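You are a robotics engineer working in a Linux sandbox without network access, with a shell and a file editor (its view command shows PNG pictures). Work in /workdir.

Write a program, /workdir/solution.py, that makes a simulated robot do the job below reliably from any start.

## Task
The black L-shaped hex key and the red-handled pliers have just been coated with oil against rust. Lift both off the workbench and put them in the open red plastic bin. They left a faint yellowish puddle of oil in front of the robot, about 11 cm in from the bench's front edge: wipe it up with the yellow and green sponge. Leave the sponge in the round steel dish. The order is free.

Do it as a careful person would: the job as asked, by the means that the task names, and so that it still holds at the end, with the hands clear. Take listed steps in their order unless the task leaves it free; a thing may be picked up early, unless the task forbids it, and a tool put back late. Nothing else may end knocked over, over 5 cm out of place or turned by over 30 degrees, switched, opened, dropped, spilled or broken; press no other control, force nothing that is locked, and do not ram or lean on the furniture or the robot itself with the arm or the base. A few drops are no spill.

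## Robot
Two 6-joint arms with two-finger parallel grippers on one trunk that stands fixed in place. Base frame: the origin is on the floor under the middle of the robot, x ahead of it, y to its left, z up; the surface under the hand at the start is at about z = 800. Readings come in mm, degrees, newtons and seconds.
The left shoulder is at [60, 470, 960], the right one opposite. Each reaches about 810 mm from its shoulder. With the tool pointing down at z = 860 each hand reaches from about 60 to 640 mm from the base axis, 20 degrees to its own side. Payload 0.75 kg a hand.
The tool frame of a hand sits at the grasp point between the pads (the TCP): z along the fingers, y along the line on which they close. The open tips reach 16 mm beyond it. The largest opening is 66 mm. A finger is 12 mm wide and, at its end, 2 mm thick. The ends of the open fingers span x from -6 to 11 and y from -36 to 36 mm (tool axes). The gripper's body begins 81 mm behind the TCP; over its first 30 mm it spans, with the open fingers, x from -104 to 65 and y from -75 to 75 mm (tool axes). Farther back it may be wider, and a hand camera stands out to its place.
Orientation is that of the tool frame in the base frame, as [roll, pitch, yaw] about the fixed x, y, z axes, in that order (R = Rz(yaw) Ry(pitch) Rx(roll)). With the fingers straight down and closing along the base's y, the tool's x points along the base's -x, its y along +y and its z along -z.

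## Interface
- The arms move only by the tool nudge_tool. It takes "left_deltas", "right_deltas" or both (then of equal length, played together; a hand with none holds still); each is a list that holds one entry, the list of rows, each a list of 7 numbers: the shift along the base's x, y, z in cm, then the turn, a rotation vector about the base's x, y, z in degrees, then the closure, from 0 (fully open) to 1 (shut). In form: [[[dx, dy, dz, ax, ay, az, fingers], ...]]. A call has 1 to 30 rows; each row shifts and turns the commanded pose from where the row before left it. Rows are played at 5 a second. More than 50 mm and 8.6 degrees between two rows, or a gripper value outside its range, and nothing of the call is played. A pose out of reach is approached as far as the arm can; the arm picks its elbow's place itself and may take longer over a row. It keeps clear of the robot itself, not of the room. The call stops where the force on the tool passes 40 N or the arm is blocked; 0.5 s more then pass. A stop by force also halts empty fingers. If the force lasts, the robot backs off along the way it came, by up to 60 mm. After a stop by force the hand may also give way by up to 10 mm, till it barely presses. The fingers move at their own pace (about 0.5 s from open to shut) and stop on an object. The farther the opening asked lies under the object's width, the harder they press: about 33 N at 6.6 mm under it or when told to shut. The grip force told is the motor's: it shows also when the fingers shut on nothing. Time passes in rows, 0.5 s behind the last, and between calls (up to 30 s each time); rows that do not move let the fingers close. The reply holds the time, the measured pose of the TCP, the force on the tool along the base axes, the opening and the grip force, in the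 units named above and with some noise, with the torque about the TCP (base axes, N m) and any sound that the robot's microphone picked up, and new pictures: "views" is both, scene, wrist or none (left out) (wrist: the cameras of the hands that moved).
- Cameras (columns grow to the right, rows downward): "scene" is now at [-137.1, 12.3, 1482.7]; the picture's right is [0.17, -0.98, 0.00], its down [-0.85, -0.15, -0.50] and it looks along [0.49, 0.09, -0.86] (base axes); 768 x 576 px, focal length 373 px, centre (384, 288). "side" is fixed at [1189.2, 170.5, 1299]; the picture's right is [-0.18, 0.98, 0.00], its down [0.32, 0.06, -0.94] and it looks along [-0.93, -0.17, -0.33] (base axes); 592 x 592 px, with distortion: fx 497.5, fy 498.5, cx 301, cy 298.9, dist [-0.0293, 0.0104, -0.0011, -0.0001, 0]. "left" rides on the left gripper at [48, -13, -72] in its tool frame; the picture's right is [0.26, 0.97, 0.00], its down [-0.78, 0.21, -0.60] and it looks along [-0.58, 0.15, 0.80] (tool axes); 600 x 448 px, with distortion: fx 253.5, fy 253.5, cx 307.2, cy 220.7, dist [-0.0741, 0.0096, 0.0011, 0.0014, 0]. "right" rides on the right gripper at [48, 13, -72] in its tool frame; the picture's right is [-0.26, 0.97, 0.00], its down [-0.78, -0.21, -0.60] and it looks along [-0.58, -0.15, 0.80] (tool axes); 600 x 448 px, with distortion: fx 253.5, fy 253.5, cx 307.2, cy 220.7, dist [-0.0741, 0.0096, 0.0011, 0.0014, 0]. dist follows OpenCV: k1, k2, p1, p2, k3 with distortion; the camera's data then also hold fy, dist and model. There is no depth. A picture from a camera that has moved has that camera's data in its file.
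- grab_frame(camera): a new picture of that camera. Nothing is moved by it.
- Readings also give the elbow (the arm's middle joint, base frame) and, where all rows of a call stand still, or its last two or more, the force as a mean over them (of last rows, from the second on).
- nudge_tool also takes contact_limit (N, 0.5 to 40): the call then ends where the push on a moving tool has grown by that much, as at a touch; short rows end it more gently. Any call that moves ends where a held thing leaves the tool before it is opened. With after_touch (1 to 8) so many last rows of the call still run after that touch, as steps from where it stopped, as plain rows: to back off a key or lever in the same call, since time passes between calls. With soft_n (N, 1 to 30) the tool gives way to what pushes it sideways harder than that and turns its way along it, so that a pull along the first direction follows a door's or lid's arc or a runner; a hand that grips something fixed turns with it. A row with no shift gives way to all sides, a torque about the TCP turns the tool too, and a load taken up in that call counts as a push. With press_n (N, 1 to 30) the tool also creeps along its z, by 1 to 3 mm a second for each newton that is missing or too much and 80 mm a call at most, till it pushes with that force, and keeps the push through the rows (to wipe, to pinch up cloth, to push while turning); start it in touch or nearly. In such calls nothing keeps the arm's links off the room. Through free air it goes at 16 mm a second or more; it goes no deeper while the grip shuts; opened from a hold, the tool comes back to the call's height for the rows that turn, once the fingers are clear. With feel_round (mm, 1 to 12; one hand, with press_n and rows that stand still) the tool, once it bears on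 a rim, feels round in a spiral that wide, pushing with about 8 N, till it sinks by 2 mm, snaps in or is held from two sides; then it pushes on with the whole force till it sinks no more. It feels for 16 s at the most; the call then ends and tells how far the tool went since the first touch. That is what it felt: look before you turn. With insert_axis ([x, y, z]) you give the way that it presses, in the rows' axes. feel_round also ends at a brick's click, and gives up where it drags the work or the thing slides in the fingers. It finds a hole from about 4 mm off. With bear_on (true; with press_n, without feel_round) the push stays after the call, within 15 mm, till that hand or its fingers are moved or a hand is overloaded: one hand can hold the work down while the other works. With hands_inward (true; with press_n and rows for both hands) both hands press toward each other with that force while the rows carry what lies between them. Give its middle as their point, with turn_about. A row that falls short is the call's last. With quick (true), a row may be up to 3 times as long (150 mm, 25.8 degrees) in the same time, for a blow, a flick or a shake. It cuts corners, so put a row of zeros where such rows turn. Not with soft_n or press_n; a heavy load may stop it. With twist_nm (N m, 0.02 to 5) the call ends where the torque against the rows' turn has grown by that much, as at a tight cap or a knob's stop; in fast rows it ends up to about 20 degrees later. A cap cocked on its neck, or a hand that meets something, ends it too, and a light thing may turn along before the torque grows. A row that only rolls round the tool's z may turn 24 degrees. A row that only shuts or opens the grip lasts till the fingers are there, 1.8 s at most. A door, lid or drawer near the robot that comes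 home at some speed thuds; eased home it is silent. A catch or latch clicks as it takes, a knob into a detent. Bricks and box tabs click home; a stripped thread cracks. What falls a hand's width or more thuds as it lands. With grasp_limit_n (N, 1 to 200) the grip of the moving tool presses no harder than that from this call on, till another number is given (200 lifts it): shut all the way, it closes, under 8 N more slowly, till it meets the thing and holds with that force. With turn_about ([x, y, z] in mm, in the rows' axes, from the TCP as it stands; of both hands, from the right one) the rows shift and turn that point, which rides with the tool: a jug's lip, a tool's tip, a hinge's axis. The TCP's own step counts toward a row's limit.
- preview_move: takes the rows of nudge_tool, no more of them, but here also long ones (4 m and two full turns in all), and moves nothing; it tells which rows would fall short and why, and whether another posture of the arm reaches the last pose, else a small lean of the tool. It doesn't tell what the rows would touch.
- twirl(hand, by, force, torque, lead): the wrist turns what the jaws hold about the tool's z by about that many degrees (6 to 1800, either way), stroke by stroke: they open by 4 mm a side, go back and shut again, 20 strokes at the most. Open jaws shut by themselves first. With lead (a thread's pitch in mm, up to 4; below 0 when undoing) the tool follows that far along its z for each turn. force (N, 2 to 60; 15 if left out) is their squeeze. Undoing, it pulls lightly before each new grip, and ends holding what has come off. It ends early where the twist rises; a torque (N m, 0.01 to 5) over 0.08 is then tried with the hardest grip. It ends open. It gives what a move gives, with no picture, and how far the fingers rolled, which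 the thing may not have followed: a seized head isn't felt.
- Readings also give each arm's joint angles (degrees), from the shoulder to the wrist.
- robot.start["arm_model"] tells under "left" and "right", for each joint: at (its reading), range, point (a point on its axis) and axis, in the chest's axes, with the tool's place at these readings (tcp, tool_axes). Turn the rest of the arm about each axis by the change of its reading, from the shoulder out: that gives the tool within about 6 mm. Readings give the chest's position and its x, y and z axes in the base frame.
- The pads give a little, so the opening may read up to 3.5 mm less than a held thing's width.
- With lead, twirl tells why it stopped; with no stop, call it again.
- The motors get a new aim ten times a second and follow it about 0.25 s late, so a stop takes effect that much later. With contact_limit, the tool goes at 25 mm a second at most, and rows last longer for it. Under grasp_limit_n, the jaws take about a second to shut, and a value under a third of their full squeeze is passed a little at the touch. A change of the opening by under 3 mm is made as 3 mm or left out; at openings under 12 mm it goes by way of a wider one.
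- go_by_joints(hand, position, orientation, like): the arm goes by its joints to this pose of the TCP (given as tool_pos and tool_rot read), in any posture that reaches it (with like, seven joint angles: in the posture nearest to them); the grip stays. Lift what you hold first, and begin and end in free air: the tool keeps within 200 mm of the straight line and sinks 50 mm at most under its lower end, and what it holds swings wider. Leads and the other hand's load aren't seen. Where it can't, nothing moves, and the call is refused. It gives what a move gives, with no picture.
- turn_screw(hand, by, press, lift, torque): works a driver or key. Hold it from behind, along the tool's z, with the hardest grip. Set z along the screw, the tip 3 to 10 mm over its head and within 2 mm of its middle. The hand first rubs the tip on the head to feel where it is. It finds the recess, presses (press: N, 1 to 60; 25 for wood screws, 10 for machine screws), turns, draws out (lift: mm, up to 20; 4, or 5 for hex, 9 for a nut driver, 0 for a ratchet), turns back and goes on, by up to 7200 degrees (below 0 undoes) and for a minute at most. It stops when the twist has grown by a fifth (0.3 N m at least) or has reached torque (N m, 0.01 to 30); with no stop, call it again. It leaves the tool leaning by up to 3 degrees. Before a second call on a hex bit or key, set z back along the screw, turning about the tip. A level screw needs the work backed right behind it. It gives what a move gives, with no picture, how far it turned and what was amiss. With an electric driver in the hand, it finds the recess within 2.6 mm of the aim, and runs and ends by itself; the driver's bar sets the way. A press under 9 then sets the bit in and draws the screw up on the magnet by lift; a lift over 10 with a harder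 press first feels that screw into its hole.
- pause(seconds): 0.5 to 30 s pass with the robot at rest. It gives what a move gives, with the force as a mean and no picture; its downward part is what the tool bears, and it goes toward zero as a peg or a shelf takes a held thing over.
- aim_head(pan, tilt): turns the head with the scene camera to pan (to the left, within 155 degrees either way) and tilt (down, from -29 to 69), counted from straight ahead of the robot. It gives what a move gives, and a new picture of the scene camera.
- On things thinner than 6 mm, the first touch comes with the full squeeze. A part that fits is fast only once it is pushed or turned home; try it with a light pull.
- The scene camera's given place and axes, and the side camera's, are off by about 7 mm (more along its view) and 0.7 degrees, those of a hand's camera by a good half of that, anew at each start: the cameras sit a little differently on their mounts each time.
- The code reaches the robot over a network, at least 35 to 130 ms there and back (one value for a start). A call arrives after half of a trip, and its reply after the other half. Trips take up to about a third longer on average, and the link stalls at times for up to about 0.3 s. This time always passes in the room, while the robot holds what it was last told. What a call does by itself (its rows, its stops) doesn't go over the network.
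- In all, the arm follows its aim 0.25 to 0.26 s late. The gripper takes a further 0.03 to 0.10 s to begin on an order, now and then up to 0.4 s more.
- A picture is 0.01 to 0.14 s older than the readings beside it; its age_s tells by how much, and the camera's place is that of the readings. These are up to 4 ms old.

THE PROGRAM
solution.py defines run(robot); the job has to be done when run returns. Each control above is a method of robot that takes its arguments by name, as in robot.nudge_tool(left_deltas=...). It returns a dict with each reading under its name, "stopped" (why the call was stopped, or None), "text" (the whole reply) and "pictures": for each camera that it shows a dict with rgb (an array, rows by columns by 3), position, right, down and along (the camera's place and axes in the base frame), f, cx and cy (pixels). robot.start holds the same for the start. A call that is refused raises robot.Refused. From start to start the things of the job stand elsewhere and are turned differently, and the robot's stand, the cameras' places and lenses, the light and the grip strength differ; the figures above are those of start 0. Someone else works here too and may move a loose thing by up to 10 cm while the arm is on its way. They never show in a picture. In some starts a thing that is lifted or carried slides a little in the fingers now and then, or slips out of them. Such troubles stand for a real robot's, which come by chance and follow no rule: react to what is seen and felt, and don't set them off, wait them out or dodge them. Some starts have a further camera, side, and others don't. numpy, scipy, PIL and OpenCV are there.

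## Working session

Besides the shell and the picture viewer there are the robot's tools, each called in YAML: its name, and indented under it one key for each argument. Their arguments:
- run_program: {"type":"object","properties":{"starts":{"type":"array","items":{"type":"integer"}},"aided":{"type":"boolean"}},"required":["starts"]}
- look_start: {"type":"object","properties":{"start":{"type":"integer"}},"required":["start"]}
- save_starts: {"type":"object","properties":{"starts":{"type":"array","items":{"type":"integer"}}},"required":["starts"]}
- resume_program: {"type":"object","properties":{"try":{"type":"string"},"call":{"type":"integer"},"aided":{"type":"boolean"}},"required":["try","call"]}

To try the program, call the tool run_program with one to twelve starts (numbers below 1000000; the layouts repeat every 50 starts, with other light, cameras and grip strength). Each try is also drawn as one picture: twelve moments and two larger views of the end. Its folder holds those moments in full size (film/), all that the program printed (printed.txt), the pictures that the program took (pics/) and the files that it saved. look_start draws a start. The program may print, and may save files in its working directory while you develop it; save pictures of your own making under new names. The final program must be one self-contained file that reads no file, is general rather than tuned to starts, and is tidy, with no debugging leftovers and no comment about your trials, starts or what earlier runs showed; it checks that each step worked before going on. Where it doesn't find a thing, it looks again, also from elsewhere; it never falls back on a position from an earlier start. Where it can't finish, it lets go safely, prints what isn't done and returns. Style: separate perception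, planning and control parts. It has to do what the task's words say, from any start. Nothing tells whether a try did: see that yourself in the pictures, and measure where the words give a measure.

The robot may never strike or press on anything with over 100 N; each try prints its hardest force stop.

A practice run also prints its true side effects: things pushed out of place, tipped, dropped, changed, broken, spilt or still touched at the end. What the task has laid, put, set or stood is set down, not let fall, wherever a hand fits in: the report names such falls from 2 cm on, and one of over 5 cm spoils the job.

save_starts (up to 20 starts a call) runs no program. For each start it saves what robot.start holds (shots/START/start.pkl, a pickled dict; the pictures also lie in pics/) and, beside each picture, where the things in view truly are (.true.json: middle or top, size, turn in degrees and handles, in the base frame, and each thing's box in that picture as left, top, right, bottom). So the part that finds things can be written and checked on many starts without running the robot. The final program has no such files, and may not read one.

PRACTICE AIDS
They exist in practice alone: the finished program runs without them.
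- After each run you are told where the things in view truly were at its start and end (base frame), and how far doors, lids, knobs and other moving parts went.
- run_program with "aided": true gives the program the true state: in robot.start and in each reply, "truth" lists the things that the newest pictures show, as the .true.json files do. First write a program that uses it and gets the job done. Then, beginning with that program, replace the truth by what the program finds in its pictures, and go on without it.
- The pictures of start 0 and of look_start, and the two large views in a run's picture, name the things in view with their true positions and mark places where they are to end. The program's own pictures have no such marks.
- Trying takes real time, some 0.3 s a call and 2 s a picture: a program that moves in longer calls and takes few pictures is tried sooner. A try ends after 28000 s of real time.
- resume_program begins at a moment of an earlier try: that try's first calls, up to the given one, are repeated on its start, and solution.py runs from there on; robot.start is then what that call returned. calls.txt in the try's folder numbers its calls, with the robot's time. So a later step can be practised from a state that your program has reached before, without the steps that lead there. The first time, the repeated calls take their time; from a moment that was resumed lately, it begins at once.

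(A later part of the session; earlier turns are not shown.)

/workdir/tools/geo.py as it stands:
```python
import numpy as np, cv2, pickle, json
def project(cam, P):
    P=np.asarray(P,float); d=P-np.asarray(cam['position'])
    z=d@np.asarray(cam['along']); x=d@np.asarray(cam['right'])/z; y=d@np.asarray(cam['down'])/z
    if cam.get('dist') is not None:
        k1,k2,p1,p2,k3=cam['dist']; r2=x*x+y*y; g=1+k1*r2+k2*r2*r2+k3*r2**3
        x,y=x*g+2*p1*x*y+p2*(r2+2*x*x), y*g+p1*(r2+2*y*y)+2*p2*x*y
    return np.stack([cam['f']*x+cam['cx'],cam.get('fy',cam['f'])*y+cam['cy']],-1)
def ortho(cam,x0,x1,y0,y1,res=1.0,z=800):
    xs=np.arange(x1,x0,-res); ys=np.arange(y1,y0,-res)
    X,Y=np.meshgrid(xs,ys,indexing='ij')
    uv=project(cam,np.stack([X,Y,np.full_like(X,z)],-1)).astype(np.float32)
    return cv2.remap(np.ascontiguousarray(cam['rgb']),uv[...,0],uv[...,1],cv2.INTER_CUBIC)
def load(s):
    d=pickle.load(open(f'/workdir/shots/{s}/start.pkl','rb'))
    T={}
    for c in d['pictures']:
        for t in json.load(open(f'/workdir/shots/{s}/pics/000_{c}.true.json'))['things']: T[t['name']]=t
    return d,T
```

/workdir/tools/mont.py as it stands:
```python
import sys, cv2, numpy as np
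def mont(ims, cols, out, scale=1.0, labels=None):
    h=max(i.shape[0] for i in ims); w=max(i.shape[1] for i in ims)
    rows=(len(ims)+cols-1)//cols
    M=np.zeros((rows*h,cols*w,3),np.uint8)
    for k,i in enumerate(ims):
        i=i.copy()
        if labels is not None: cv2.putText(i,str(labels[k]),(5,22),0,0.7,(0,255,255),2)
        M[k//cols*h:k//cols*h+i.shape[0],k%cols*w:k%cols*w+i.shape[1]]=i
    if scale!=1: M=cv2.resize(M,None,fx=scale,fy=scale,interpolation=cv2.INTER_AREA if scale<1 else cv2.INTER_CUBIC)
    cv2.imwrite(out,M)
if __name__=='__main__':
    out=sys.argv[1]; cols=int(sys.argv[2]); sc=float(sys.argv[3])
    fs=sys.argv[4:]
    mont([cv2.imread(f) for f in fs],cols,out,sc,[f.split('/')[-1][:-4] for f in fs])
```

```bash
cd /workdir; ls runs/003_start0 runs/003_start0/pics; grep -v -E "^(right_|chest|head|left_(elbow|torque|gripper|joint))" runs/003_start0/printed.txt | head -90
```

```text
runs/003_start0:
calls.txt
film
film.png
log.pkl
pics
printed.txt
solution.py

runs/003_start0/pics:
000_left.json
000_left.png
000_right.json
000_right.png
000_scene.json
000_scene.png
000_side.json
000_side.png
008_left.json
008_left.png
009_left.json
009_left.png
010_left.json
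010_left.png
010_scene.json
010_scene.png
011_left.json
011_left.png
011_scene.json
011_scene.png
012_left.json
012_left.png
012_scene.json
012_scene.png
013_left.json
013_left.png
013_scene.json
013_scene.png
030_left.json
030_left.png
030_scene.json
030_scene.png
049_right.json
049_right.png
049_scene.json
049_scene.png
050_right.json
050_right.png
051_right.json
051_right.png
052_right.json
052_right.png
053_right.json
053_right.png
053_scene.json
053_scene.png
054_right.json
054_right.png
054_scene.json
054_scene.png
055_side.json
055_side.png
056_scene.json
056_scene.png
[0. 0. 0.] t 1.0 [273.5, 96.7, 1110.9] [179.5, -0.3, 179.9] F [-2.5, 4.9, -4.0] w 65.9 0.1 None
t: 1.0
left_tool_pos: [273.5, 96.7, 1110.9]
left_tool_rot: [179.5, -0.3, 179.9]
left_ft_force: [-2.5, 4.9, -4.0]
left_mean force: [-1.67, 4.21, -3.12]
left_width: 65.9
left joints allow a turn about the tool's z of: [230.0, -110.0]
[0. 0. 0.] t 2.0 [273.5, 96.7, 1110.9] [179.5, -0.3, 179.9] F [-1.7, 3.5, -4.0] w 65.9 0.0 None
[50.  0.  0.] t 3.0 [320.8, 98.4, 1113.5] [179.8, -0.1, -180.0] F [-13.0, 19.6, -14.5] w 65.9 0.1 None
[0. 0. 0.] t 4.0 [321.4, 97.9, 1114.0] [179.8, -0.1, -180.0] F [-13.7, 18.0, -14.9] w 65.9 0.0 None
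[-50.   0.   0.] t 5.0 [276.4, 94.6, 1102.7] [178.3, -1.0, 179.8] F [12.5, -20.6, 10.9] w 65.9 0.0 None
[0. 0. 0.] t 5.9 [275.7, 94.9, 1101.8] [178.2, -1.0, 179.8] F [12.4, -20.1, 10.8] w 65.9 0.1 None
[0. 0. 0.] t 7.7 [275.7, 94.9, 1102.0] [178.3, -1.0, 179.8] F [10.8, -16.6, 8.2] w 0.0 25.5 None
[0. 0. 0.] t 9.1 [275.8, 94.6, 1101.8] [178.5, -0.9, 179.8] F [13.0, -20.6, 9.6] w 33.0 0.0 None
[  60.    0. -100.] t 10.7 [331.7, 99.4, 1018.3] [179.9, -0.1, 179.9] F [1.0, -2.3, 6.2] w 65.9 0.0 None
t: 10.7
left_tool_pos: [331.7, 99.4, 1018.3]
left_tool_rot: [179.9, -0.1, 179.9]
left_ft_force: [1.0, -2.3, 6.2]
left_width: 65.9
left joints allow a turn about the tool's z of: [220.0, -120.0]
[  0.   0. -70.] t 11.9 [332.3, 98.9, 949.2] [179.9, -0.2, 179.8] F [1.0, -1.7, 5.9] w 65.9 0.1 None
[  0.   0. -50.] t 12.9 [332.3, 98.8, 899.5] [179.9, -0.2, 179.8] F [0.4, -1.9, 6.3] w 65.9 0.2 None
[  0.   0. -30.] t 13.9 [332.1, 98.9, 868.6] [-180.0, -0.2, 179.8] F [2.0, -3.3, 6.2] w 65.9 0.1 None
[ 0.  0. -4.] t 15.2 [332.1, 98.9, 863.5] [-179.8, 0.1, 179.8] F [1.7, -2.6, 5.8] w 33.0 0.0 None
[ 0.  0. -4.] t 16.0 [332.1, 99.1, 860.3] [-179.8, 0.1, 179.9] F [1.8, -3.6, 5.7] w 33.0 0.0 None
[ 0.  0. -4.] t 16.8 [332.2, 99.5, 856.0] [-179.8, 0.1, 179.8] F [0.7, -3.0, 5.7] w 33.0 0.1 None
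[ 0.  0. -4.] t 17.6 [332.3, 99.4, 852.3] [-179.8, 0.1, 179.8] F [0.6, -2.5, 6.0] w 33.0 0.1 None
[ 0.  0. -4.] t 18.4 [332.5, 99.2, 848.4] [-179.8, 0.0, 179.8] F [2.1, -4.1, 6.8] w 33.0 0.0 None
[ 0.  0. -4.] t 19.2 [332.5, 99.2, 844.6] [-179.8, 0.0, 179.8] F [1.7, -3.2, 5.4] w 33.0 0.0 None
[ 0.  0. -4.] t 19.9 [332.5, 98.9, 840.2] [-179.7, 0.1, 179.8] F [1.4, -2.7, 6.4] w 33.0 0.1 None
[ 0.  0. -4.] t 20.7 [331.9, 99.7, 835.8] [-179.8, 0.0, 179.8] F [1.9, -3.1, 6.3] w 33.0 0.0 None
[ 0.  0. -4.] t 21.5 [332.2, 99.3, 831.7] [-179.9, 0.0, 179.8] F [1.7, -1.8, 6.8] w 33.0 0.1 None
[ 0.  0. -4.] t 22.3 [332.2, 99.4, 828.1] [-179.8, 0.0, 179.8] F [1.8, -3.2, 5.3] w 33.0 0.1 None
[ 0.  0. -4.] t 23.1 [332.2, 99.4, 824.2] [-179.8, 0.0, 179.8] F [2.1, -3.6, 6.1] w 33.0 0.0 None
[ 0.  0. -4.] t 23.9 [332.0, 99.2, 820.1] [-179.8, 0.0, 179.8] F [2.0, -4.3, 5.2] w 33.0 0.0 None
[ 0.  0. -4.] t 24.7 [332.2, 99.4, 817.3] [-179.7, 0.1, 179.8] F [2.5, -1.6, 9.7] w 33.0 0.5 None
[ 0.  0. -4.] t 25.4 [332.3, 99.2, 817.3] [-179.7, 0.1, 179.8] F [1.3, -1.8, 18.6] w 33.6 2.1 None
[0. 0. 0.] t 26.6 [332.2, 99.2, 817.3] [-179.6, 0.1, 179.8] F [0.2, -1.3, 17.6] w 33.6 2.1 None
[0. 0. 4.] t 27.4 [332.2, 99.2, 817.3] [-179.6, 0.1, 179.8] F [-1.2, 1.8, 10.8] w 33.6 1.7 None
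[0. 0. 4.] t 28.2 [332.1, 99.5, 817.3] [-179.7, 0.1, 179.8] F [-1.3, 2.6, 3.6] w 33.0 0.0 None
[0. 0. 4.] t 29.0 [331.0, 101.1, 817.2] [179.9, -0.2, 179.8] F [-0.2, 0.0, -0.5] w 33.0 0.1 None
[0. 0. 4.] t 29.8 [329.9, 102.5, 817.4] [179.4, -0.6, 179.8] F [-0.9, 0.5, -2.5] w 33.0 0.1 None
[0. 0. 4.] t 30.6 [328.8, 103.9, 817.4] [179.0, -0.9, 179.8] F [-2.9, 3.1, -4.7] w 33.0 0.1 None
[0. 0. 4.] t 31.4 [328.0, 105.1, 818.3] [178.5, -1.2, 179.8] F [-3.5, 4.0, -6.6] w 33.0 0.1 None
[0. 0. 4.] t 32.2 [327.4, 106.2, 818.7] [178.2, -1.5, 179.8] F [-1.2, 2.0, -8.5] w 33.0 0.0 None
[0. 0. 4.] t 32.9 [327.4, 106.2, 821.6] [178.2, -1.5, 179.9] F [-1.3, 1.6, -8.9] w 33.0 0.1 None
[ 0.  0. 30.] t 33.9 [328.4, 105.1, 851.5] [178.1, -1.5, 179.9] F [-0.2, 2.3, -8.3] w 33.0 0.0 None
[  0.   0. -70.] t 35.0 [328.6, 104.7, 851.9] [178.2, -1.4, 179.8] F [-2.2, 1.8, -1.3] w 33.0 0.1 stopped in row 3 (left hand): the force on the tool changed by as much as was asked; the commanded pose now lies on the row's line, as far along as the tool got
t: 35.0
left_tool_pos: [328.6, 104.7, 851.9]
left_tool_rot: [178.2, -1.4, 179.8]
left_ft_force: [-2.2, 1.8, -1.3]
left_width: 33.0
left joints allow a turn about the tool's z of: [220.0, -120.0]
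stopped in row 3 (left hand): the force on the tool changed by as much as was asked; the commanded pose now lies on the row's line, as far along as the tool got
[0. 0. 0.] t 36.2 [328.6, 104.7, 852.0] [178.2, -1.5, 179.9] F [-3.3, 2.5, -1.2] w 33.0 0.2 None
[ 0.  0. 30.] t 37.2 [326.3, 107.9, 867.5] [176.7, -2.6, 179.9] F [-0.2, 1.7, -8.7] w 33.0 0.0 None
[  0.   0. -70.] t 38.5 [327.9, 105.3, 867.9] [177.5, -2.1, 179.9] F [5.7, -8.0, 0.7] w 33.0 0.1 stopped in row 4 (left hand): the force on the tool changed by as much as was asked; the commanded pose now lies on the row's line, as far along as the tool got
t: 38.5
left_tool_pos: [327.9, 105.3, 867.9]
left_tool_rot: [177.5, -2.1, 179.9]
left_ft_force: [5.7, -8.0, 0.7]
left_width: 33.0
left joints allow a turn about the tool's z of: [220.0, -120.0]
stopped in row 4 (left hand): the force on the tool changed by as much as was asked; the commanded pose now lies on the row's line, as far along as the tool got
[0. 0. 0.] t 39.7 [328.6, 105.0, 867.2] [177.7, -1.8, 179.9] F [6.2, -9.2, 2.3] w 33.0 0.1 None
[  0.   0. 200.] t 41.9 [331.4, 101.9, 1064.1] [177.7, -1.7, -180.0] F [-6.3, 10.2, -9.4] w 65.9 0.0 None
left hand would fall short: row 1 (row 1: the arm is stretched; short by 368.0 mm and 0.0 degrees; no clear posture reaches the last pose from here)
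[   0.    0. -100.] t 43.3 [304.2, -181.7, 1010.4] [-179.0, -0.6, -179.9] F [8.7, 10.2, 3.9] w 65.9 0.1 None
[40.  0.  0.] t 44.3 [339.9, -183.5, 1013.7] [-179.8, 0.0, -179.9] F [-10.8, -10.8, -5.8] w 65.9 0.0 None
[ 0. 60.  0.] t 45.5 [343.0, -125.0, 1013.6] [-179.7, -0.1, -179.8] F [-10.8, -15.0, -6.3] w 65.9 0.1 None
[  0.   0. -60.] t 46.7 [343.6, -122.8, 958.6] [179.9, 0.3, -179.8] F [2.8, 1.3, 5.3] w 65.9 0.0 None
[0. 0. 0.] t 50.3 [341.7, -123.7, 954.7] [179.4, 0.0, -90.2] F [-5.9, -7.2, 0.2] w 65.9 0.0 None
[0. 0. 0.] t 56.9 [342.2, -124.8, 953.6] [-179.8, 1.2, 90.6] F [-10.2, -13.4, -4.0] w 65.9 0.0 None
dict_keys(['stopped', 'text', 'taken', 'truth', 'pictures'])
t: 58.3
left_tool_pos: [331.4, 101.3, 1067.7]
left_tool_rot: [178.0, -1.5, -180.0]
left_ft_force: [-2.0, 1.5, -1.1]
left_width: 65.9
```

View /workdir/runs/003_start0/film.png

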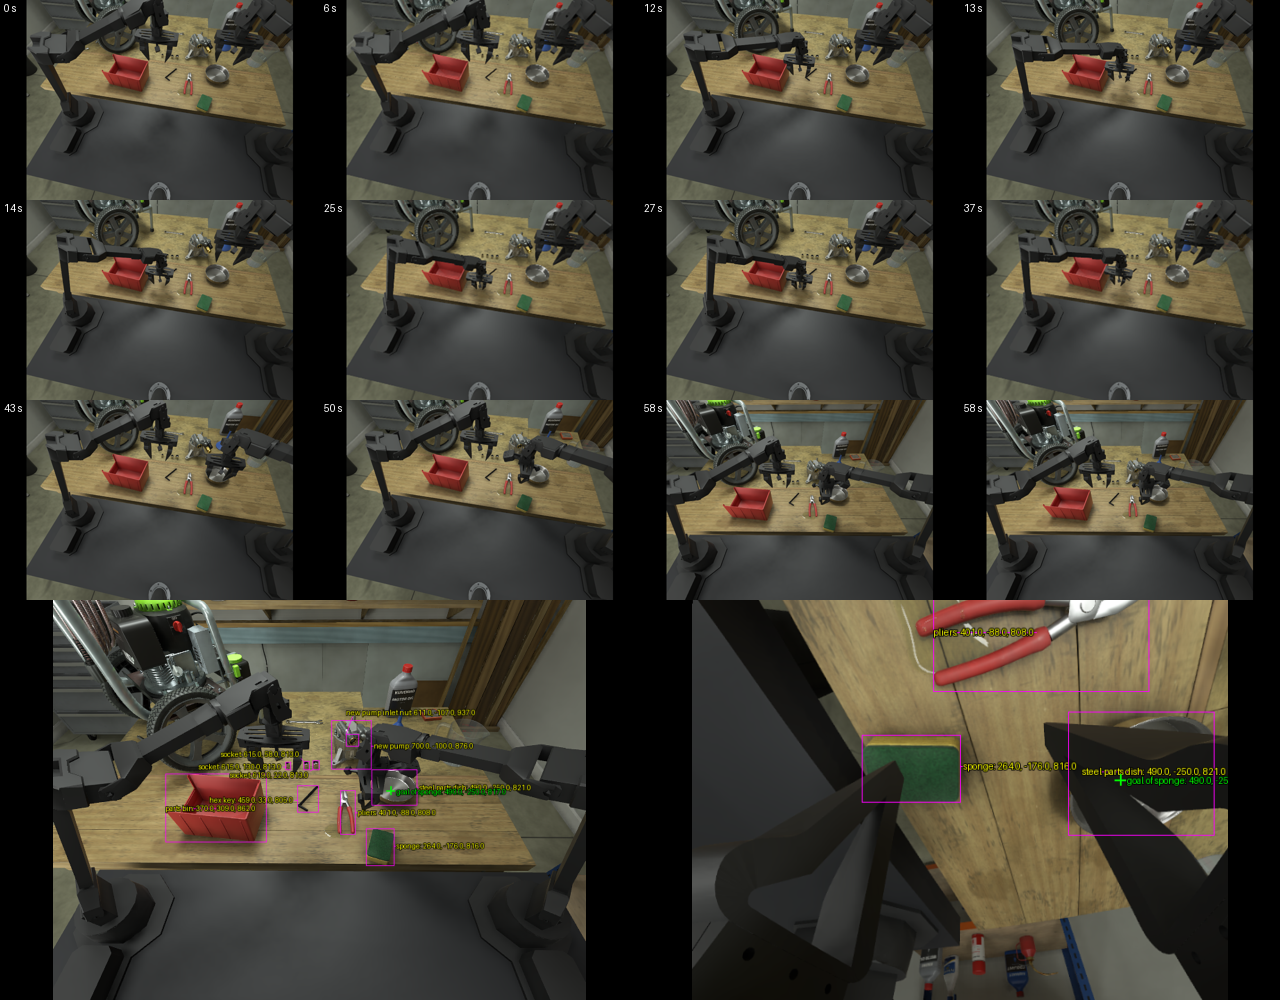

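```bash
cd /workdir; P=runs/003_start0/pics; python3 tools/mont.py view/a.png 3 1 $P/008_left.png $P/009_left.png $P/010_left.png $P/012_left.png $P/013_left.png $P/030_left.png $P/049_right.png $P/052_right.png $P/053_right.png; python3 - <<'E'
import cv2,sys
sys.path.insert(0,'tools')
from mont import *
P='runs/003_start0/pics/'
a=cv2.imread(P+'055_side.png')[150:450,100:450]; b=cv2.imread(P+'030_scene.png')[100:400,200:550]; c=cv2.imread(P+'053_scene.png')[50:350,380:730]; d=cv2.imread(P+'054_scene.png')[50:350,380:730]
mont([a,b,c,d],2,'view/b.png',2.2)
E
cat runs/003_start0/calls.txt | head -12
```

```text
1 1.0 s nudge_tool
2 2.0 s nudge_tool
3 3.0 s nudge_tool
4 4.0 s nudge_tool
5 5.0 s nudge_tool
6 5.9 s nudge_tool
7 7.7 s nudge_tool
8 9.1 s nudge_tool
9 10.7 s nudge_tool
10 11.9 s nudge_tool
11 12.9 s nudge_tool
12 13.9 s nudge_tool
```

View /workdir/view/a.png

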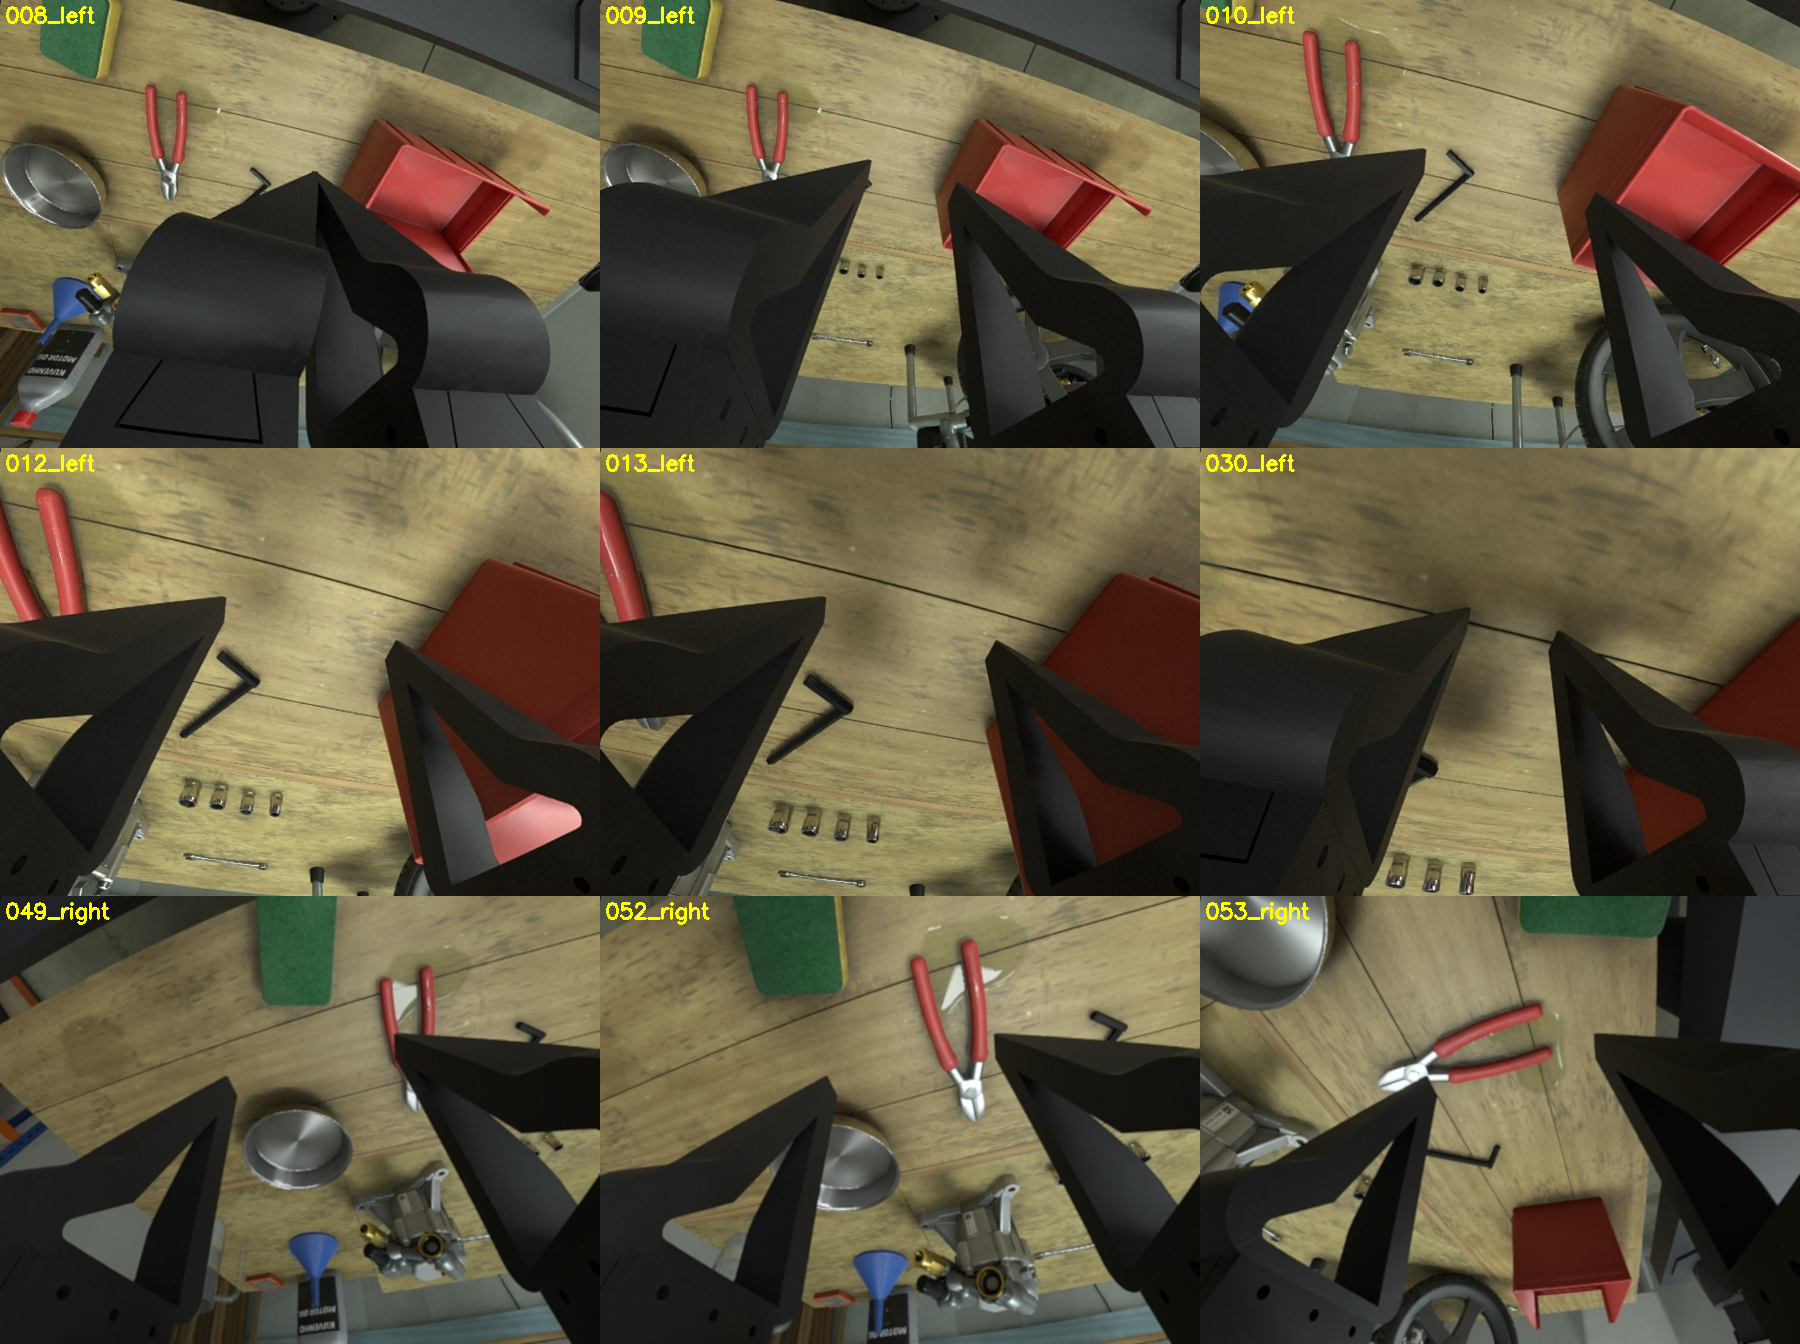

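View /workdir/view/b.png

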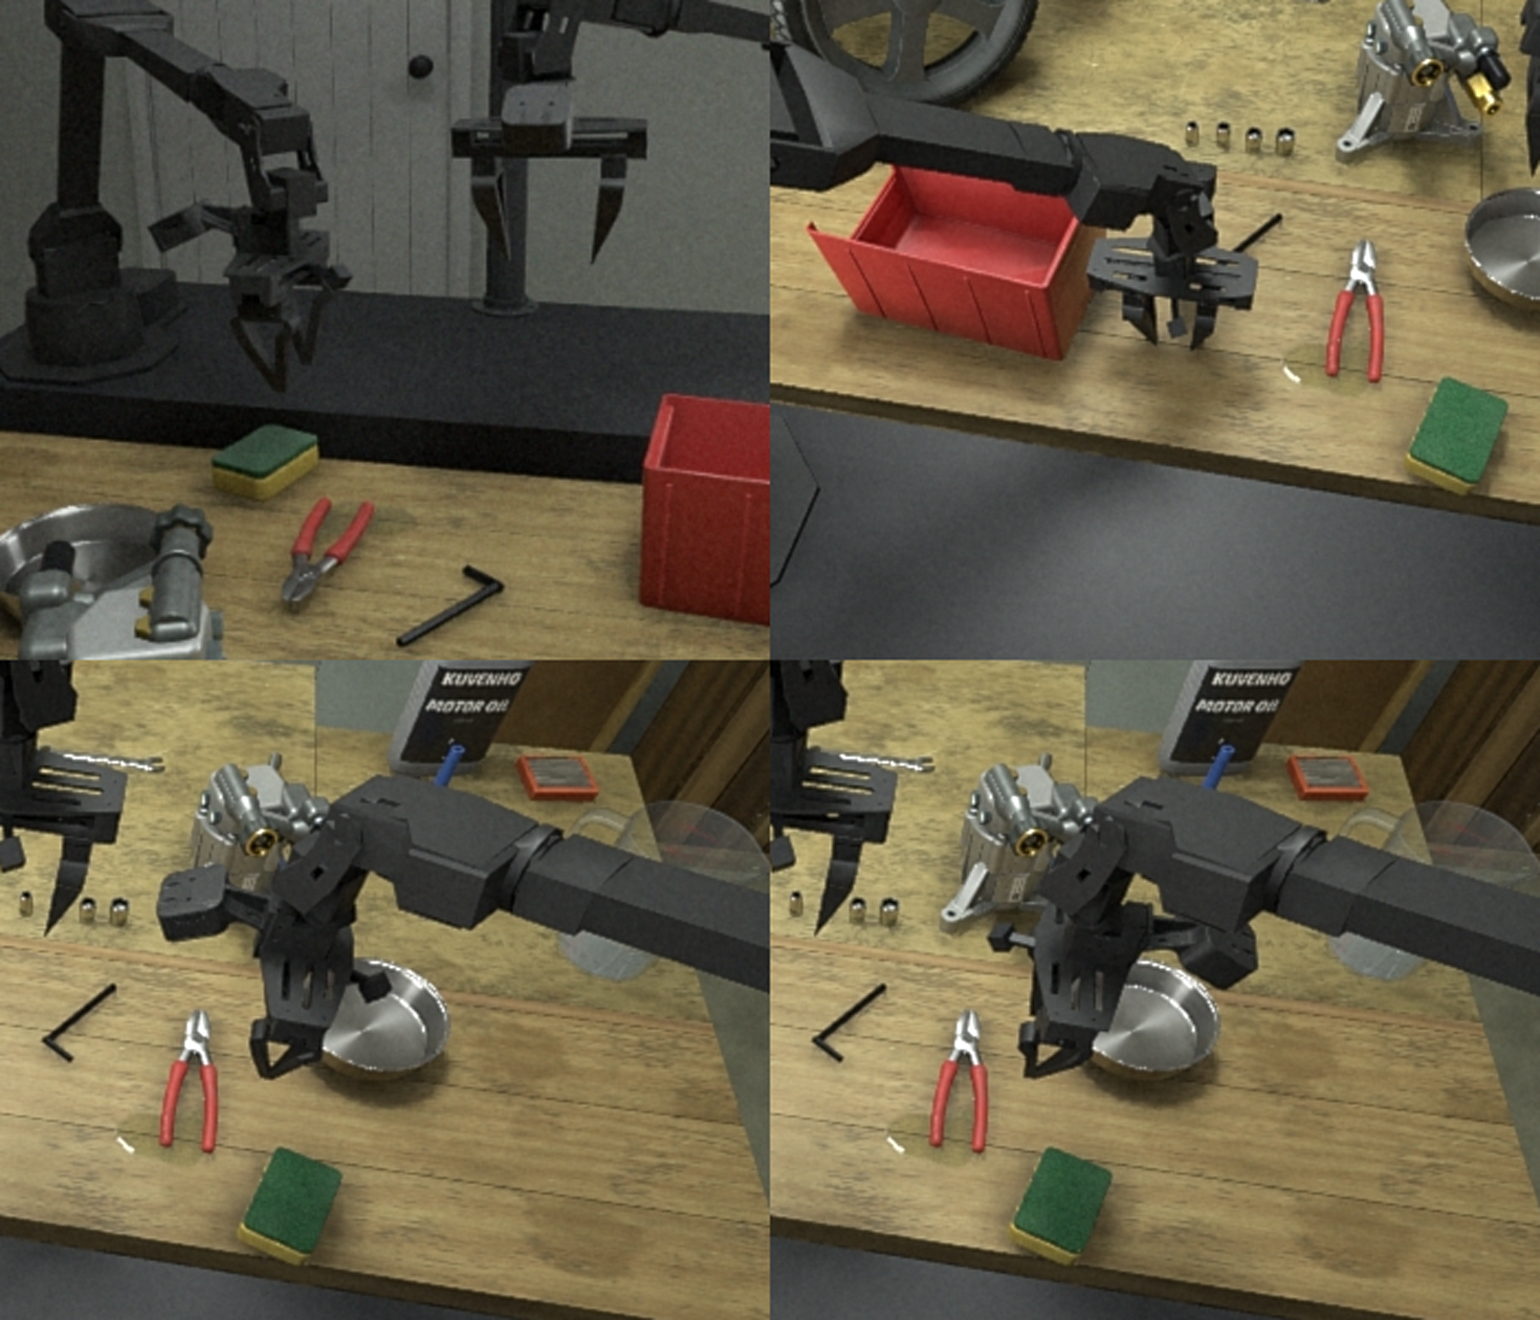

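```bash
cd /workdir; cat > tools/kin.py <<'E'
import numpy as np
from scipy.spatial.transform import Rotation as Rot
def rot(axis,deg): return Rot.from_rotvec(np.asarray(axis,float)*np.radians(deg)).as_matrix()
class Kin:
    def __init__(s,model,chest):
        k=[i for i,a in enumerate(model['axis']) if np.linalg.norm(a)>0.5]
        s.k=k
        s.q0=np.array(model['at'])[k]; s.rng=np.array(model['range'])[k]
        s.pt=np.array(model['point'])[k]+chest; s.ax=np.array(model['axis'])[k]; s.ax/=np.linalg.norm(s.ax,axis=1)[:,None]
        s.p0=np.array(model['tcp'])+chest; s.R0=np.array(model['tool_axes']).T
    def fk(s,q):
        R=np.eye(3);t=np.zeros(3);P=[];A=[]
        for i in range(6):
            P.append(R@s.pt[i]+t);A.append(R@s.ax[i])
            Ri=rot(s.ax[i],q[i]-s.q0[i]); t=t+R@(s.pt[i]-Ri@s.pt[i]); R=R@Ri
        return R@s.p0+t,R@s.R0,np.array(P),np.array(A)
    def ik(s,p,R,q):
        q=np.array(q,float)
        for _ in range(20):
            p1,R1,P,A=s.fk(q)
            e=np.r_[p-p1,200*Rot.from_matrix(R@R1.T).as_rotvec()]
            J=np.r_[np.cross(A,p1-P).T,200*A.T]
            q+=np.degrees(np.linalg.solve(J.T@J+1e-2*np.eye(6),J.T@e))
            if np.abs(e).max()<1e-3: break
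        return q
E
python3 - <<'E'
import sys,pickle,re
sys.path.insert(0,'tools')
from kin import *; from geo import *
np.set_printoptions(precision=2,suppress=True,linewidth=160)
d,T=load(0)
log=pickle.load(open('runs/003_start0/log.pkl','rb'))
K={h:Kin(d['arm_model'][h],np.array(d['chest position'])) for h in ('left','right')}
for h in K:
    k=K[h]; print(h, k.fk(np.zeros(6)))
    print(np.linalg.norm(k.pt[2]-k.pt[1]),np.linalg.norm(k.pt[4]-k.pt[2]),np.linalg.norm(k.p0-k.pt[4]))
h='left'
cp=np.array(d[h+'_tool_pos']); cR=Rot.from_euler('xyz',d[h+'_tool_rot'],degrees=True).as_matrix()
for tag,r in log[:37]:
    dd=np.array([float(v) for v in tag.strip('[]').split()]); cp=cp+dd
    q=np.array(r[h+'_joint angles'])[K[h].k]
    qc=K[h].ik(cp,cR,q)
    print(dd,'fk err',K[h].fk(q)[0]-r[h+'_tool_pos'],'q',q,'cmd-q',qc-q)
print(log[-1][1].keys()); print(log[-1][1]['truth'][:2])
E
```

```text
left (array([ 119.47,  470.1 , 1759.66]), array([[ 1.,  0., -0.],
       [-0.,  1., -0.],
       [ 0.,  0.,  1.]]), array([[  60.  ,  470.1 ,  911.9 ],
       [  60.  ,  470.1 ,  960.  ],
       [ 119.56,  470.11, 1259.97],
       [ 119.58,  470.15, 1459.98],
       [ 119.58,  470.08, 1559.94],
       [ 119.52,  470.07, 1664.65]]), array([[ 0.,  0., -1.],
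       [-0.,  1.,  0.],
       [-0.,  1., -0.],
       [ 0., -0., -1.],
       [-0.,  1.,  0.],
       [-0., -0., -1.]]))
305.8234294490859 299.9762657278072 199.71234313381817
right (array([ 119.35, -469.96, 1759.73]), array([[ 1., -0., -0.],
       [ 0.,  1., -0.],
       [ 0.,  0.,  1.]]), array([[  60.  , -469.9 ,  912.  ],
       [  60.  , -469.9 ,  960.  ],
       [ 119.59, -469.94, 1259.95],
       [ 119.57, -469.95, 1459.95],
       [ 119.5 , -469.92, 1559.92],
       [ 119.45, -469.87, 1664.73]]), array([[ 0.,  0.,  1.],
       [ 0.,  1.,  0.],
       [ 0.,  1.,  0.],
       [ 0.,  0.,  1.],
       [-0.,  1.,  0.],
       [ 0., -0.,  1.]]))
305.8167098116125 299.9666814831274 199.80913392535405
[0. 0. 0.] fk err [ 0.02 -0.01  0.25] q [ 60.2  16.7  57.7   0.1 106.2  60.1] cmd-q [-0.02  0.02  0.04  0.05 -0.   -0.03]
[0. 0. 0.] fk err [0.31 0.16 0.25] q [ 60.2  16.7  57.7   0.  106.2  60.1] cmd-q [-0.02  0.02  0.04  0.15 -0.   -0.03]
[50.  0.  0.] fk err [ 0.35  0.21 -0.05] q [ 54.9  23.1  47.3   0.  109.9  54.9] cmd-q [-0.14  0.99 -1.06  0.08  0.44 -0.26]
[0. 0. 0.] fk err [-0.    0.36  0.13] q [ 54.9  23.2  47.    0.  110.   54.9] cmd-q [-0.14  0.89 -0.76  0.08  0.34 -0.26]
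[-50.   0.   0.] fk err [ 0.24  0.37 -0.08] q [ 60.   18.1  57.3   0.  106.6  59.8] cmd-q [ 0.18 -1.38  0.44  0.15 -0.4   0.27]
[0. 0. 0.] fk err [0.01 0.17 0.08] q [ 60.1  18.   57.6   0.  106.5  59.8] cmd-q [ 0.08 -1.28  0.14  0.15 -0.3   0.27]
[0. 0. 0.] fk err [ 0.18 -0.13 -0.13] q [ 60.1  18.   57.6   0.  106.4  59.8] cmd-q [ 0.08 -1.28  0.14  0.15 -0.2   0.27]
[0. 0. 0.] fk err [0.14 0.07 0.56] q [ 60.1  17.8  57.8   0.  106.1  59.8] cmd-q [ 0.08 -1.08 -0.06  0.15  0.1   0.27]
[  60.    0. -100.] fk err [-0.05  0.39  0.03] q [53.7 20.3 70.2  0.1 89.7 53.5] cmd-q [ 0.06  1.17 -0.36 -0.04 -0.34  0.1 ]
[  0.   0. -70.] fk err [-0.26  0.36  0.13] q [53.7 22.1 80.7  0.1 77.4 53.4] cmd-q [ 0.06  1.28 -0.35 -0.03 -0.46  0.19]
[  0.   0. -50.] fk err [ 0.15 -0.07 -0.35] q [53.7 25.1 85.9  0.1 69.2 53.4] cmd-q [ 0.06  1.3  -0.44 -0.03 -0.39  0.18]
[  0.   0. -30.] fk err [-0.17  0.02 -0.45] q [53.7 27.4 88.5  0.2 64.3 53.4] cmd-q [ 0.06  1.38 -0.8  -0.13 -0.11  0.17]
[ 0.  0. -4.] fk err [-0.04  0.38 -0.24] q [53.7 27.6 89.2  0.1 63.1 53.5] cmd-q [ 0.06  1.52 -1.25 -0.03  0.49  0.07]
[ 0.  0. -4.] fk err [-0.01  0.14 -0.38] q [53.7 27.9 89.4  0.1 62.6 53.5] cmd-q [ 0.06  1.58 -1.2  -0.03  0.4   0.07]
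[ 0.  0. -4.] fk err [-0.38  0.11 -0.34] q [53.7 28.2 89.8  0.1 61.9 53.4] cmd-q [ 0.06  1.64 -1.37 -0.03  0.5   0.17]
[ 0.  0. -4.] fk err [-0.03 -0.39 -0.31] q [53.7 28.6 89.9  0.1 61.3 53.4] cmd-q [ 0.06  1.6  -1.25 -0.03  0.51  0.17]
[ 0.  0. -4.] fk err [-0.25 -0.17  0.27] q [53.7 28.9 90.1  0.1 60.8 53.4] cmd-q [ 0.06  1.68 -1.24 -0.03  0.43  0.17]
[ 0.  0. -4.] fk err [-0.19 -0.24 -0.05] q [53.7 29.3 90.3  0.1 60.2 53.4] cmd-q [ 0.06  1.66 -1.24 -0.03  0.45  0.17]
[ 0.  0. -4.] fk err [-0.16  0.02  0.23] q [53.7 29.7 90.5  0.1 59.6 53.4] cmd-q [ 0.06  1.65 -1.25 -0.03  0.47  0.17]
[ 0.  0. -4.] fk err [ 0.05 -0.25  0.42] q [53.7 30.  90.9  0.1 58.9 53.4] cmd-q [ 0.06  1.74 -1.47 -0.03  0.6   0.17]
[ 0.  0. -4.] fk err [-0.1  -0.54  0.52] q [53.7 30.5 90.9  0.2 58.4 53.4] cmd-q [ 0.06  1.64 -1.3  -0.13  0.53  0.16]
[ 0.  0. -4.] fk err [-0.51 -0.09 -0.43] q [53.7 30.9 91.2  0.2 57.8 53.4] cmd-q [ 0.06  1.64 -1.44 -0.12  0.56  0.16]
[ 0.  0. -4.] fk err [-0.43 -0.19  0.18] q [53.7 31.2 91.4  0.2 57.2 53.4] cmd-q [ 0.06  1.76 -1.49 -0.12  0.6   0.16]
[ 0.  0. -4.] fk err [-0.3   0.12  0.2 ] q [53.7 31.6 91.6  0.2 56.6 53.4] cmd-q [ 0.06  1.77 -1.55 -0.12  0.65  0.16]
[ 0.  0. -4.] fk err [-0.28 -0.37  0.16] q [53.7 31.9 91.7  0.2 56.1 53.4] cmd-q [ 0.06  1.9  -1.52 -0.12  0.59  0.16]
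[ 0.  0. -4.] fk err [-0.18 -0.45  0.16] q [53.7 31.9 91.7  0.2 56.  53.4] cmd-q [ 0.06  2.33 -1.4  -0.12  0.15  0.16]
[0. 0. 0.] fk err [-0.45  0.06 -0.27] q [53.7 31.9 91.8  0.2 56.  53.4] cmd-q [ 0.06  2.33 -1.5  -0.12  0.15  0.16]
[0. 0. 4.] fk err [-0.45  0.06 -0.27] q [53.7 31.9 91.8  0.2 56.  53.4] cmd-q [ 0.06  1.9  -1.62 -0.12  0.69  0.16]
[0. 0. 4.] fk err [-0.56  0.04 -0.28] q [53.7 31.9 91.8  0.2 56.1 53.4] cmd-q [ 0.06  1.47 -1.75 -0.12  1.15  0.16]
[0. 0. 4.] fk err [ 0.15  0.32 -0.17] q [53.6 31.9 91.8  0.2 56.6 53.3] cmd-q [ 0.16  1.06 -1.89 -0.12  1.2   0.26]
[0. 0. 4.] fk err [ 0.    0.6  -0.35] q [53.6 31.9 91.8  0.2 57.2 53.3] cmd-q [ 0.16  0.64 -2.04 -0.12  1.16  0.26]
[0. 0. 4.] fk err [0.24 0.36 0.12] q [53.6 31.9 91.7  0.2 57.8 53.3] cmd-q [ 0.16  0.24 -2.1  -0.13  1.13  0.26]
[0. 0. 4.] fk err [-0.03  0.61 -0.29] q [53.6 31.9 91.6  0.2 58.5 53.3] cmd-q [ 0.16 -0.16 -2.17 -0.13  1.    0.27]
[0. 0. 4.] fk err [-0.09  0.4  -0.2 ] q [53.6 31.9 91.5  0.2 59.  53.3] cmd-q [ 0.16 -0.55 -2.25 -0.13  1.07  0.27]
[0. 0. 4.] fk err [0.06 0.19 0.19] q [53.6 31.6 91.3  0.2 59.5 53.3] cmd-q [ 0.16 -0.64 -2.24 -0.13  1.15  0.27]
[ 0.  0. 30.] fk err [ 0.   -0.03 -0.25] q [53.6 29.  89.4  0.2 64.  53.3] cmd-q [ 0.16 -0.73 -2.1  -0.13  1.1   0.27]
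[  0.   0. -70.] fk err [-0.09  0.21  0.14] q [53.6 28.9 89.4  0.2 64.  53.3] cmd-q [ 0.16  6.2   1.1  -0.12 -8.94  0.26]
dict_keys(['stopped', 'text', 't', 'left_tool_pos', 'left_tool_rot', 'left_ft_force', 'left_torque', 'left_width', 'left_gripper_force', 'left_joint angles', 'left_elbow', 'right_tool_pos', 'right_tool_rot', 'right_ft_force', 'right_torque', 'right_width', 'right_gripper_force', 'right_joint angles', 'right_elbow', "right joints allow a turn about the tool's z of", 'chest position', 'chest axes', 'head pan, tilt', 'truth', 'pictures'])
[{'name': 'hex key', 'centre': [459.0, 33.0, 805.0], 'size': [41.0, 114.0, 9.0], 'yaw': -124.0, 'tilt': 0, 'foot_top_z': [800.0, 809.0]}, {'name': 'parts bin', 'centre': [370.0, 309.0, 862.0], 'size': [150.0, 235.0, 125.0], 'yaw': 174.0, 'tilt': 0, 'foot_top_z': [800.0, 925.0], 'handles': [[383.0, 423.0, 865.0]]}]
```

```bash
cd /workdir; python3 - <<'E'
import sys,pickle
sys.path.insert(0,'tools')
from geo import *
np.set_printoptions(precision=2,suppress=True,linewidth=200)
def samp(cam,P):
    uv=project(cam,P); u,v=int(round(uv[0])),int(round(uv[1]))
    return cam['rgb'][v-1:v+2,u-1:u+2].reshape(-1,3).mean(0)
def lc(c): c=np.log(c+4.); return np.array([c[0]-c[1],c[2]-c[1],c[1]])
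for s in range(30):
    d,T=load(s); cam=d['pictures']['scene']
    o=ortho(cam,280,560,-450,450,4).reshape(-1,3).astype(float)
    m=(o[:,0]>o[:,2]*1.15)&(o[:,1]>o[:,0]*0.7)&(o[:,1]>40)
    w=np.median(o[m],0)
    sp=samp(cam,np.array(T['sponge']['centre'])+[0,0,16]); di=samp(cam,np.array(T['steel parts dish']['centre'])+[20,20,-15]); b=samp(cam,np.array(T['parts bin']['centre']))
    print(s,w,lc(w),'sp',lc(sp)-lc(w),'dish',lc(di)-lc(w),'bin',lc(b)-lc(w), 'key',T['hex key']['centre'][:2],T['hex key']['yaw'],'pl',T['pliers']['centre'][:2],T['pliers']['yaw'],'bin',T['parts bin']['centre'][:2],T['parts bin']['yaw'])
E
python3 - <<'E'
import sys
sys.path.insert(0,'/workdir/tools')
from mont import *; from geo import *
ims=[];L=[]
for s in range(12,30):
    d,T=load(s); ims.append(ortho(d['pictures']['scene'],180,800,-520,520,2)[:,:,::-1]);L.append(s)
mont(ims,3,'/workdir/view/a.png',1,L)
E
```

```text
0 [161. 143. 100.] [ 0.12 -0.35  4.99] sp [-0.66 -0.06 -0.28] dish [-0.11  0.26 -0.39] bin [ 0.82  0.29 -0.73] key [459.0, 33.0] -124.0 pl [401.0, -88.0] 0.0 bin [370.0, 309.0] 174.0
1 [116. 103.  67.] [ 0.11 -0.41  4.67] sp [-0.67 -0.05 -0.25] dish [-0.12  0.28 -0.32] bin [ 0.77  0.33 -0.92] key [411.0, 142.0] 86.0 pl [401.0, -38.0] 0.0 bin [357.0, 303.0] 6.0
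2 [127. 115.  81.] [ 0.1  -0.34  4.78] sp [-0.64 -0.03 -0.33] dish [-0.13  0.29 -0.29] bin [ 0.7   0.32 -0.53] key [522.0, 24.0] -90.0 pl [424.0, -84.0] 86.0 bin [342.0, 278.0] -19.0
3 [179. 159. 109.] [ 0.12 -0.37  5.09] sp [-0.62 -0.03 -0.35] dish [-0.13  0.25 -0.39] bin [ 0.4   0.31 -0.4 ] key [547.0, -36.0] 121.0 pl [451.0, -138.0] 0.0 bin [372.0, 80.0] 1.0
4 [142. 129.  88.] [ 0.09 -0.37  4.89] sp [-0.62 -0.01 -0.28] dish [-0.12  0.28 -0.36] bin [ 0.57  0.33 -0.5 ] key [478.0, 5.0] -142.0 pl [401.0, -88.0] 0.0 bin [381.0, 199.0] 179.0
5 [175. 149. 101.] [ 0.16 -0.38  5.03] sp [-0.63 -0.04 -0.33] dish [-0.11  0.25 -0.43] bin [ 0.58  0.33 -0.37] key [511.0, 56.0] 7.0 pl [401.0, -88.0] 0.0 bin [332.0, 294.0] -74.0
6 [165. 135.  88.] [ 0.2  -0.41  4.93] sp [-0.59 -0.03 -0.34] dish [-0.11  0.27 -0.56] bin [ 0.43  0.32 -0.78] key [532.0, 11.0] 67.0 pl [451.0, -88.0] 0.0 bin [374.0, 221.0] -121.0
7 [143. 129.  93.] [ 0.1  -0.32  4.89] sp [-0.61 -0.02 -0.31] dish [-0.11  0.26 -0.51] bin [ 0.48  0.34 -0.2 ] key [469.0, -7.0] -100.0 pl [401.0, -138.0] 0.0 bin [312.0, 201.0] -27.0
8 [146. 130.  91.] [ 0.11 -0.34  4.9 ] sp [-0.65 -0.06 -0.32] dish [-0.11  0.26 -0.41] bin [ 0.62  0.31 -0.77] key [446.0, 52.0] 137.0 pl [401.0, -38.0] 0.0 bin [334.0, 322.0] 26.0
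9 [169. 158. 115.] [ 0.07 -0.31  5.09] sp [-0.65 -0.08 -0.46] dish [-0.12  0.26 -0.12] bin [ 0.5   0.29 -0.27] key [474.0, 19.0] 156.0 pl [401.0, -88.0] 0.0 bin [320.0, 312.0] 80.0
10 [163. 144.  95.] [ 0.12 -0.4   5.  ] sp [-0.65 -0.07 -0.29] dish [-0.11  0.25 -0.45] bin [ 0.34  0.3  -0.04] key [524.0, 73.0] -116.0 pl [380.0, -73.0] -165.0 bin [309.0, 146.0] 79.0
11 [140. 125.  86.] [ 0.11 -0.36  4.86] sp [-0.65 -0.03 -0.29] dish [-0.1   0.29 -0.48] bin [ 0.84  0.31 -0.93] key [604.0, 101.0] -15.0 pl [432.0, -80.0] 174.0 bin [331.0, 234.0] 177.0
12 [153. 137.  93.] [ 0.11 -0.37  4.95] sp [-0.66 -0.05 -0.33] dish [-0.13  0.25 -0.44] bin [ 0.81  0.3  -1.08] key [509.0, 100.0] 64.0 pl [406.0, -78.0] -173.0 bin [300.0, 151.0] 6.0
13 [158. 141.  95.] [ 0.11 -0.38  4.98] sp [-0.63 -0.03 -0.36] dish [-0.13  0.27 -0.55] bin [ 0.56  0.32 -0.4 ] key [505.0, 9.0] 96.0 pl [469.0, -120.0] 93.0 bin [360.0, 191.0] -38.0
14 [159. 138.  93.] [ 0.14 -0.38  4.96] sp [-0.63 -0.04 -0.32] dish [-0.11  0.26 -0.31] bin [ 0.49  0.3  -0.2 ] key [454.0, 89.0] 6.0 pl [401.0, -38.0] 0.0 bin [335.0, 251.0] 88.0
15 [155. 134.  90.] [ 0.14 -0.38  4.93] sp [-0.65 -0.06 -0.3 ] dish [-0.12  0.26 -0.42] bin [ 0.82  0.29 -0.83] key [407.0, 33.0] 88.0 pl [392.0, -92.0] -152.0 bin [365.0, 290.0] 169.0
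16 [137. 129.  93.] [ 0.06 -0.32  4.89] sp [-0.69 -0.07 -0.3 ] dish [-0.12  0.23 -0.33] bin [ 0.64  0.31 -0.85] key [487.0, 134.0] -81.0 pl [415.0, -13.0] 175.0 bin [302.0, 235.0] 18.0
17 [155. 135.  89.] [ 0.13 -0.4   4.93] sp [-0.6   0.   -0.26] dish [-0.12  0.25 -0.4 ] bin [ 0.55  0.3  -0.75] key [580.0, 108.0] 23.0 pl [451.0, -88.0] 0.0 bin [385.0, 246.0] 33.0
18 [162. 144. 100.] [ 0.11 -0.35  5.  ] sp [-0.6  -0.02 -0.37] dish [-0.11  0.26 -0.49] bin [ 0.41  0.32 -0.29] key [567.0, 48.0] 119.0 pl [451.0, -138.0] 0.0 bin [370.0, 237.0] -123.0
19 [161. 143.  96.] [ 0.12 -0.39  4.99] sp [-0.62 -0.04 -0.36] dish [-0.12  0.25 -0.53] bin [ 0.74  0.3  -0.94] key [459.0, 14.0] 131.0 pl [405.0, -83.0] -176.0 bin [282.0, 261.0] 7.0
20 [133. 135. 104.] [-0.01 -0.25  4.93] sp [-0.64 -0.02 -0.26] dish [-0.12  0.25 -0.61] bin [ 0.41  0.34 -0.38] key [469.0, 81.0] -19.0 pl [401.0, -38.0] 0.0 bin [316.0, 296.0] -122.0
21 [173. 156. 110.] [ 0.1  -0.34  5.08] sp [-0.62 -0.04 -0.34] dish [-0.12  0.26 -0.44] bin [ 0.37  0.32 -0.11] key [460.0, 25.0] -77.0 pl [401.0, -88.0] 0.0 bin [332.0, 170.0] -82.0
22 [152. 136.  90.] [ 0.11 -0.4   4.94] sp [-0.67 -0.05 -0.35] dish [-0.12  0.27 -0.5 ] bin [ 0.87  0.31 -1.01] key [479.0, -14.0] -176.0 pl [399.0, -66.0] -83.0 bin [315.0, 304.0] -1.0
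23 [170. 149. 103.] [ 0.13 -0.36  5.03] sp [-0.64 -0.04 -0.36] dish [-0.12  0.26 -0.47] bin [ 0.61  0.3  -0.44] key [465.0, 105.0] 117.0 pl [451.0, -38.0] 0.0 bin [364.0, 319.0] -89.0
24 [157. 146. 102.] [ 0.07 -0.35  5.01] sp [-0.64 -0.03 -0.34] dish [-0.13  0.26 -0.4 ] bin [ 0.4   0.32 -0.36] key [568.0, 55.0] -43.0 pl [467.0, -120.0] -173.0 bin [365.0, 147.0] 31.0
25 [141. 125.  88.] [ 0.12 -0.34  4.86] sp [-0.63 -0.   -0.25] dish [-0.12  0.28 -0.33] bin [ 0.51  0.34 -0.27] key [525.0, 41.0] -173.0 pl [501.0, -88.0] 0.0 bin [426.0, 263.0] 54.0
26 [142. 132.  95.] [ 0.07 -0.32  4.91] sp [-0.63 -0.03 -0.31] dish [-0.1   0.25 -0.42] bin [ 0.84  0.28 -1.03] key [568.0, 15.0] -1.0 pl [451.0, -88.0] 0.0 bin [349.0, 279.0] -172.0
27 [154. 139.  96.] [ 0.1  -0.36  4.96] sp [-0.65 -0.04 -0.25] dish [-0.12  0.26 -0.42] bin [ 0.58  0.33 -0.79] key [533.0, 1.0] 4.0 pl [401.0, -88.0] 0.0 bin [355.0, 202.0] -6.0
28 [155. 134.  93.] [ 0.14 -0.35  4.93] sp [-0.67 -0.05 -0.29] dish [-0.11  0.25 -0.42] bin [ 0.59  0.32 -0.34] key [469.0, 92.0] -46.0 pl [401.0, -38.0] 0.0 bin [333.0, 285.0] -101.0
29 [165. 152. 112.] [ 0.08 -0.3   5.05] sp [-0.64 -0.05 -0.29] dish [-0.1   0.26 -0.33] bin [ 0.56  0.31 -0.73] key [483.0, 79.0] 13.0 pl [450.0, -23.0] 1.0 bin [381.0, 328.0] 42.0
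```

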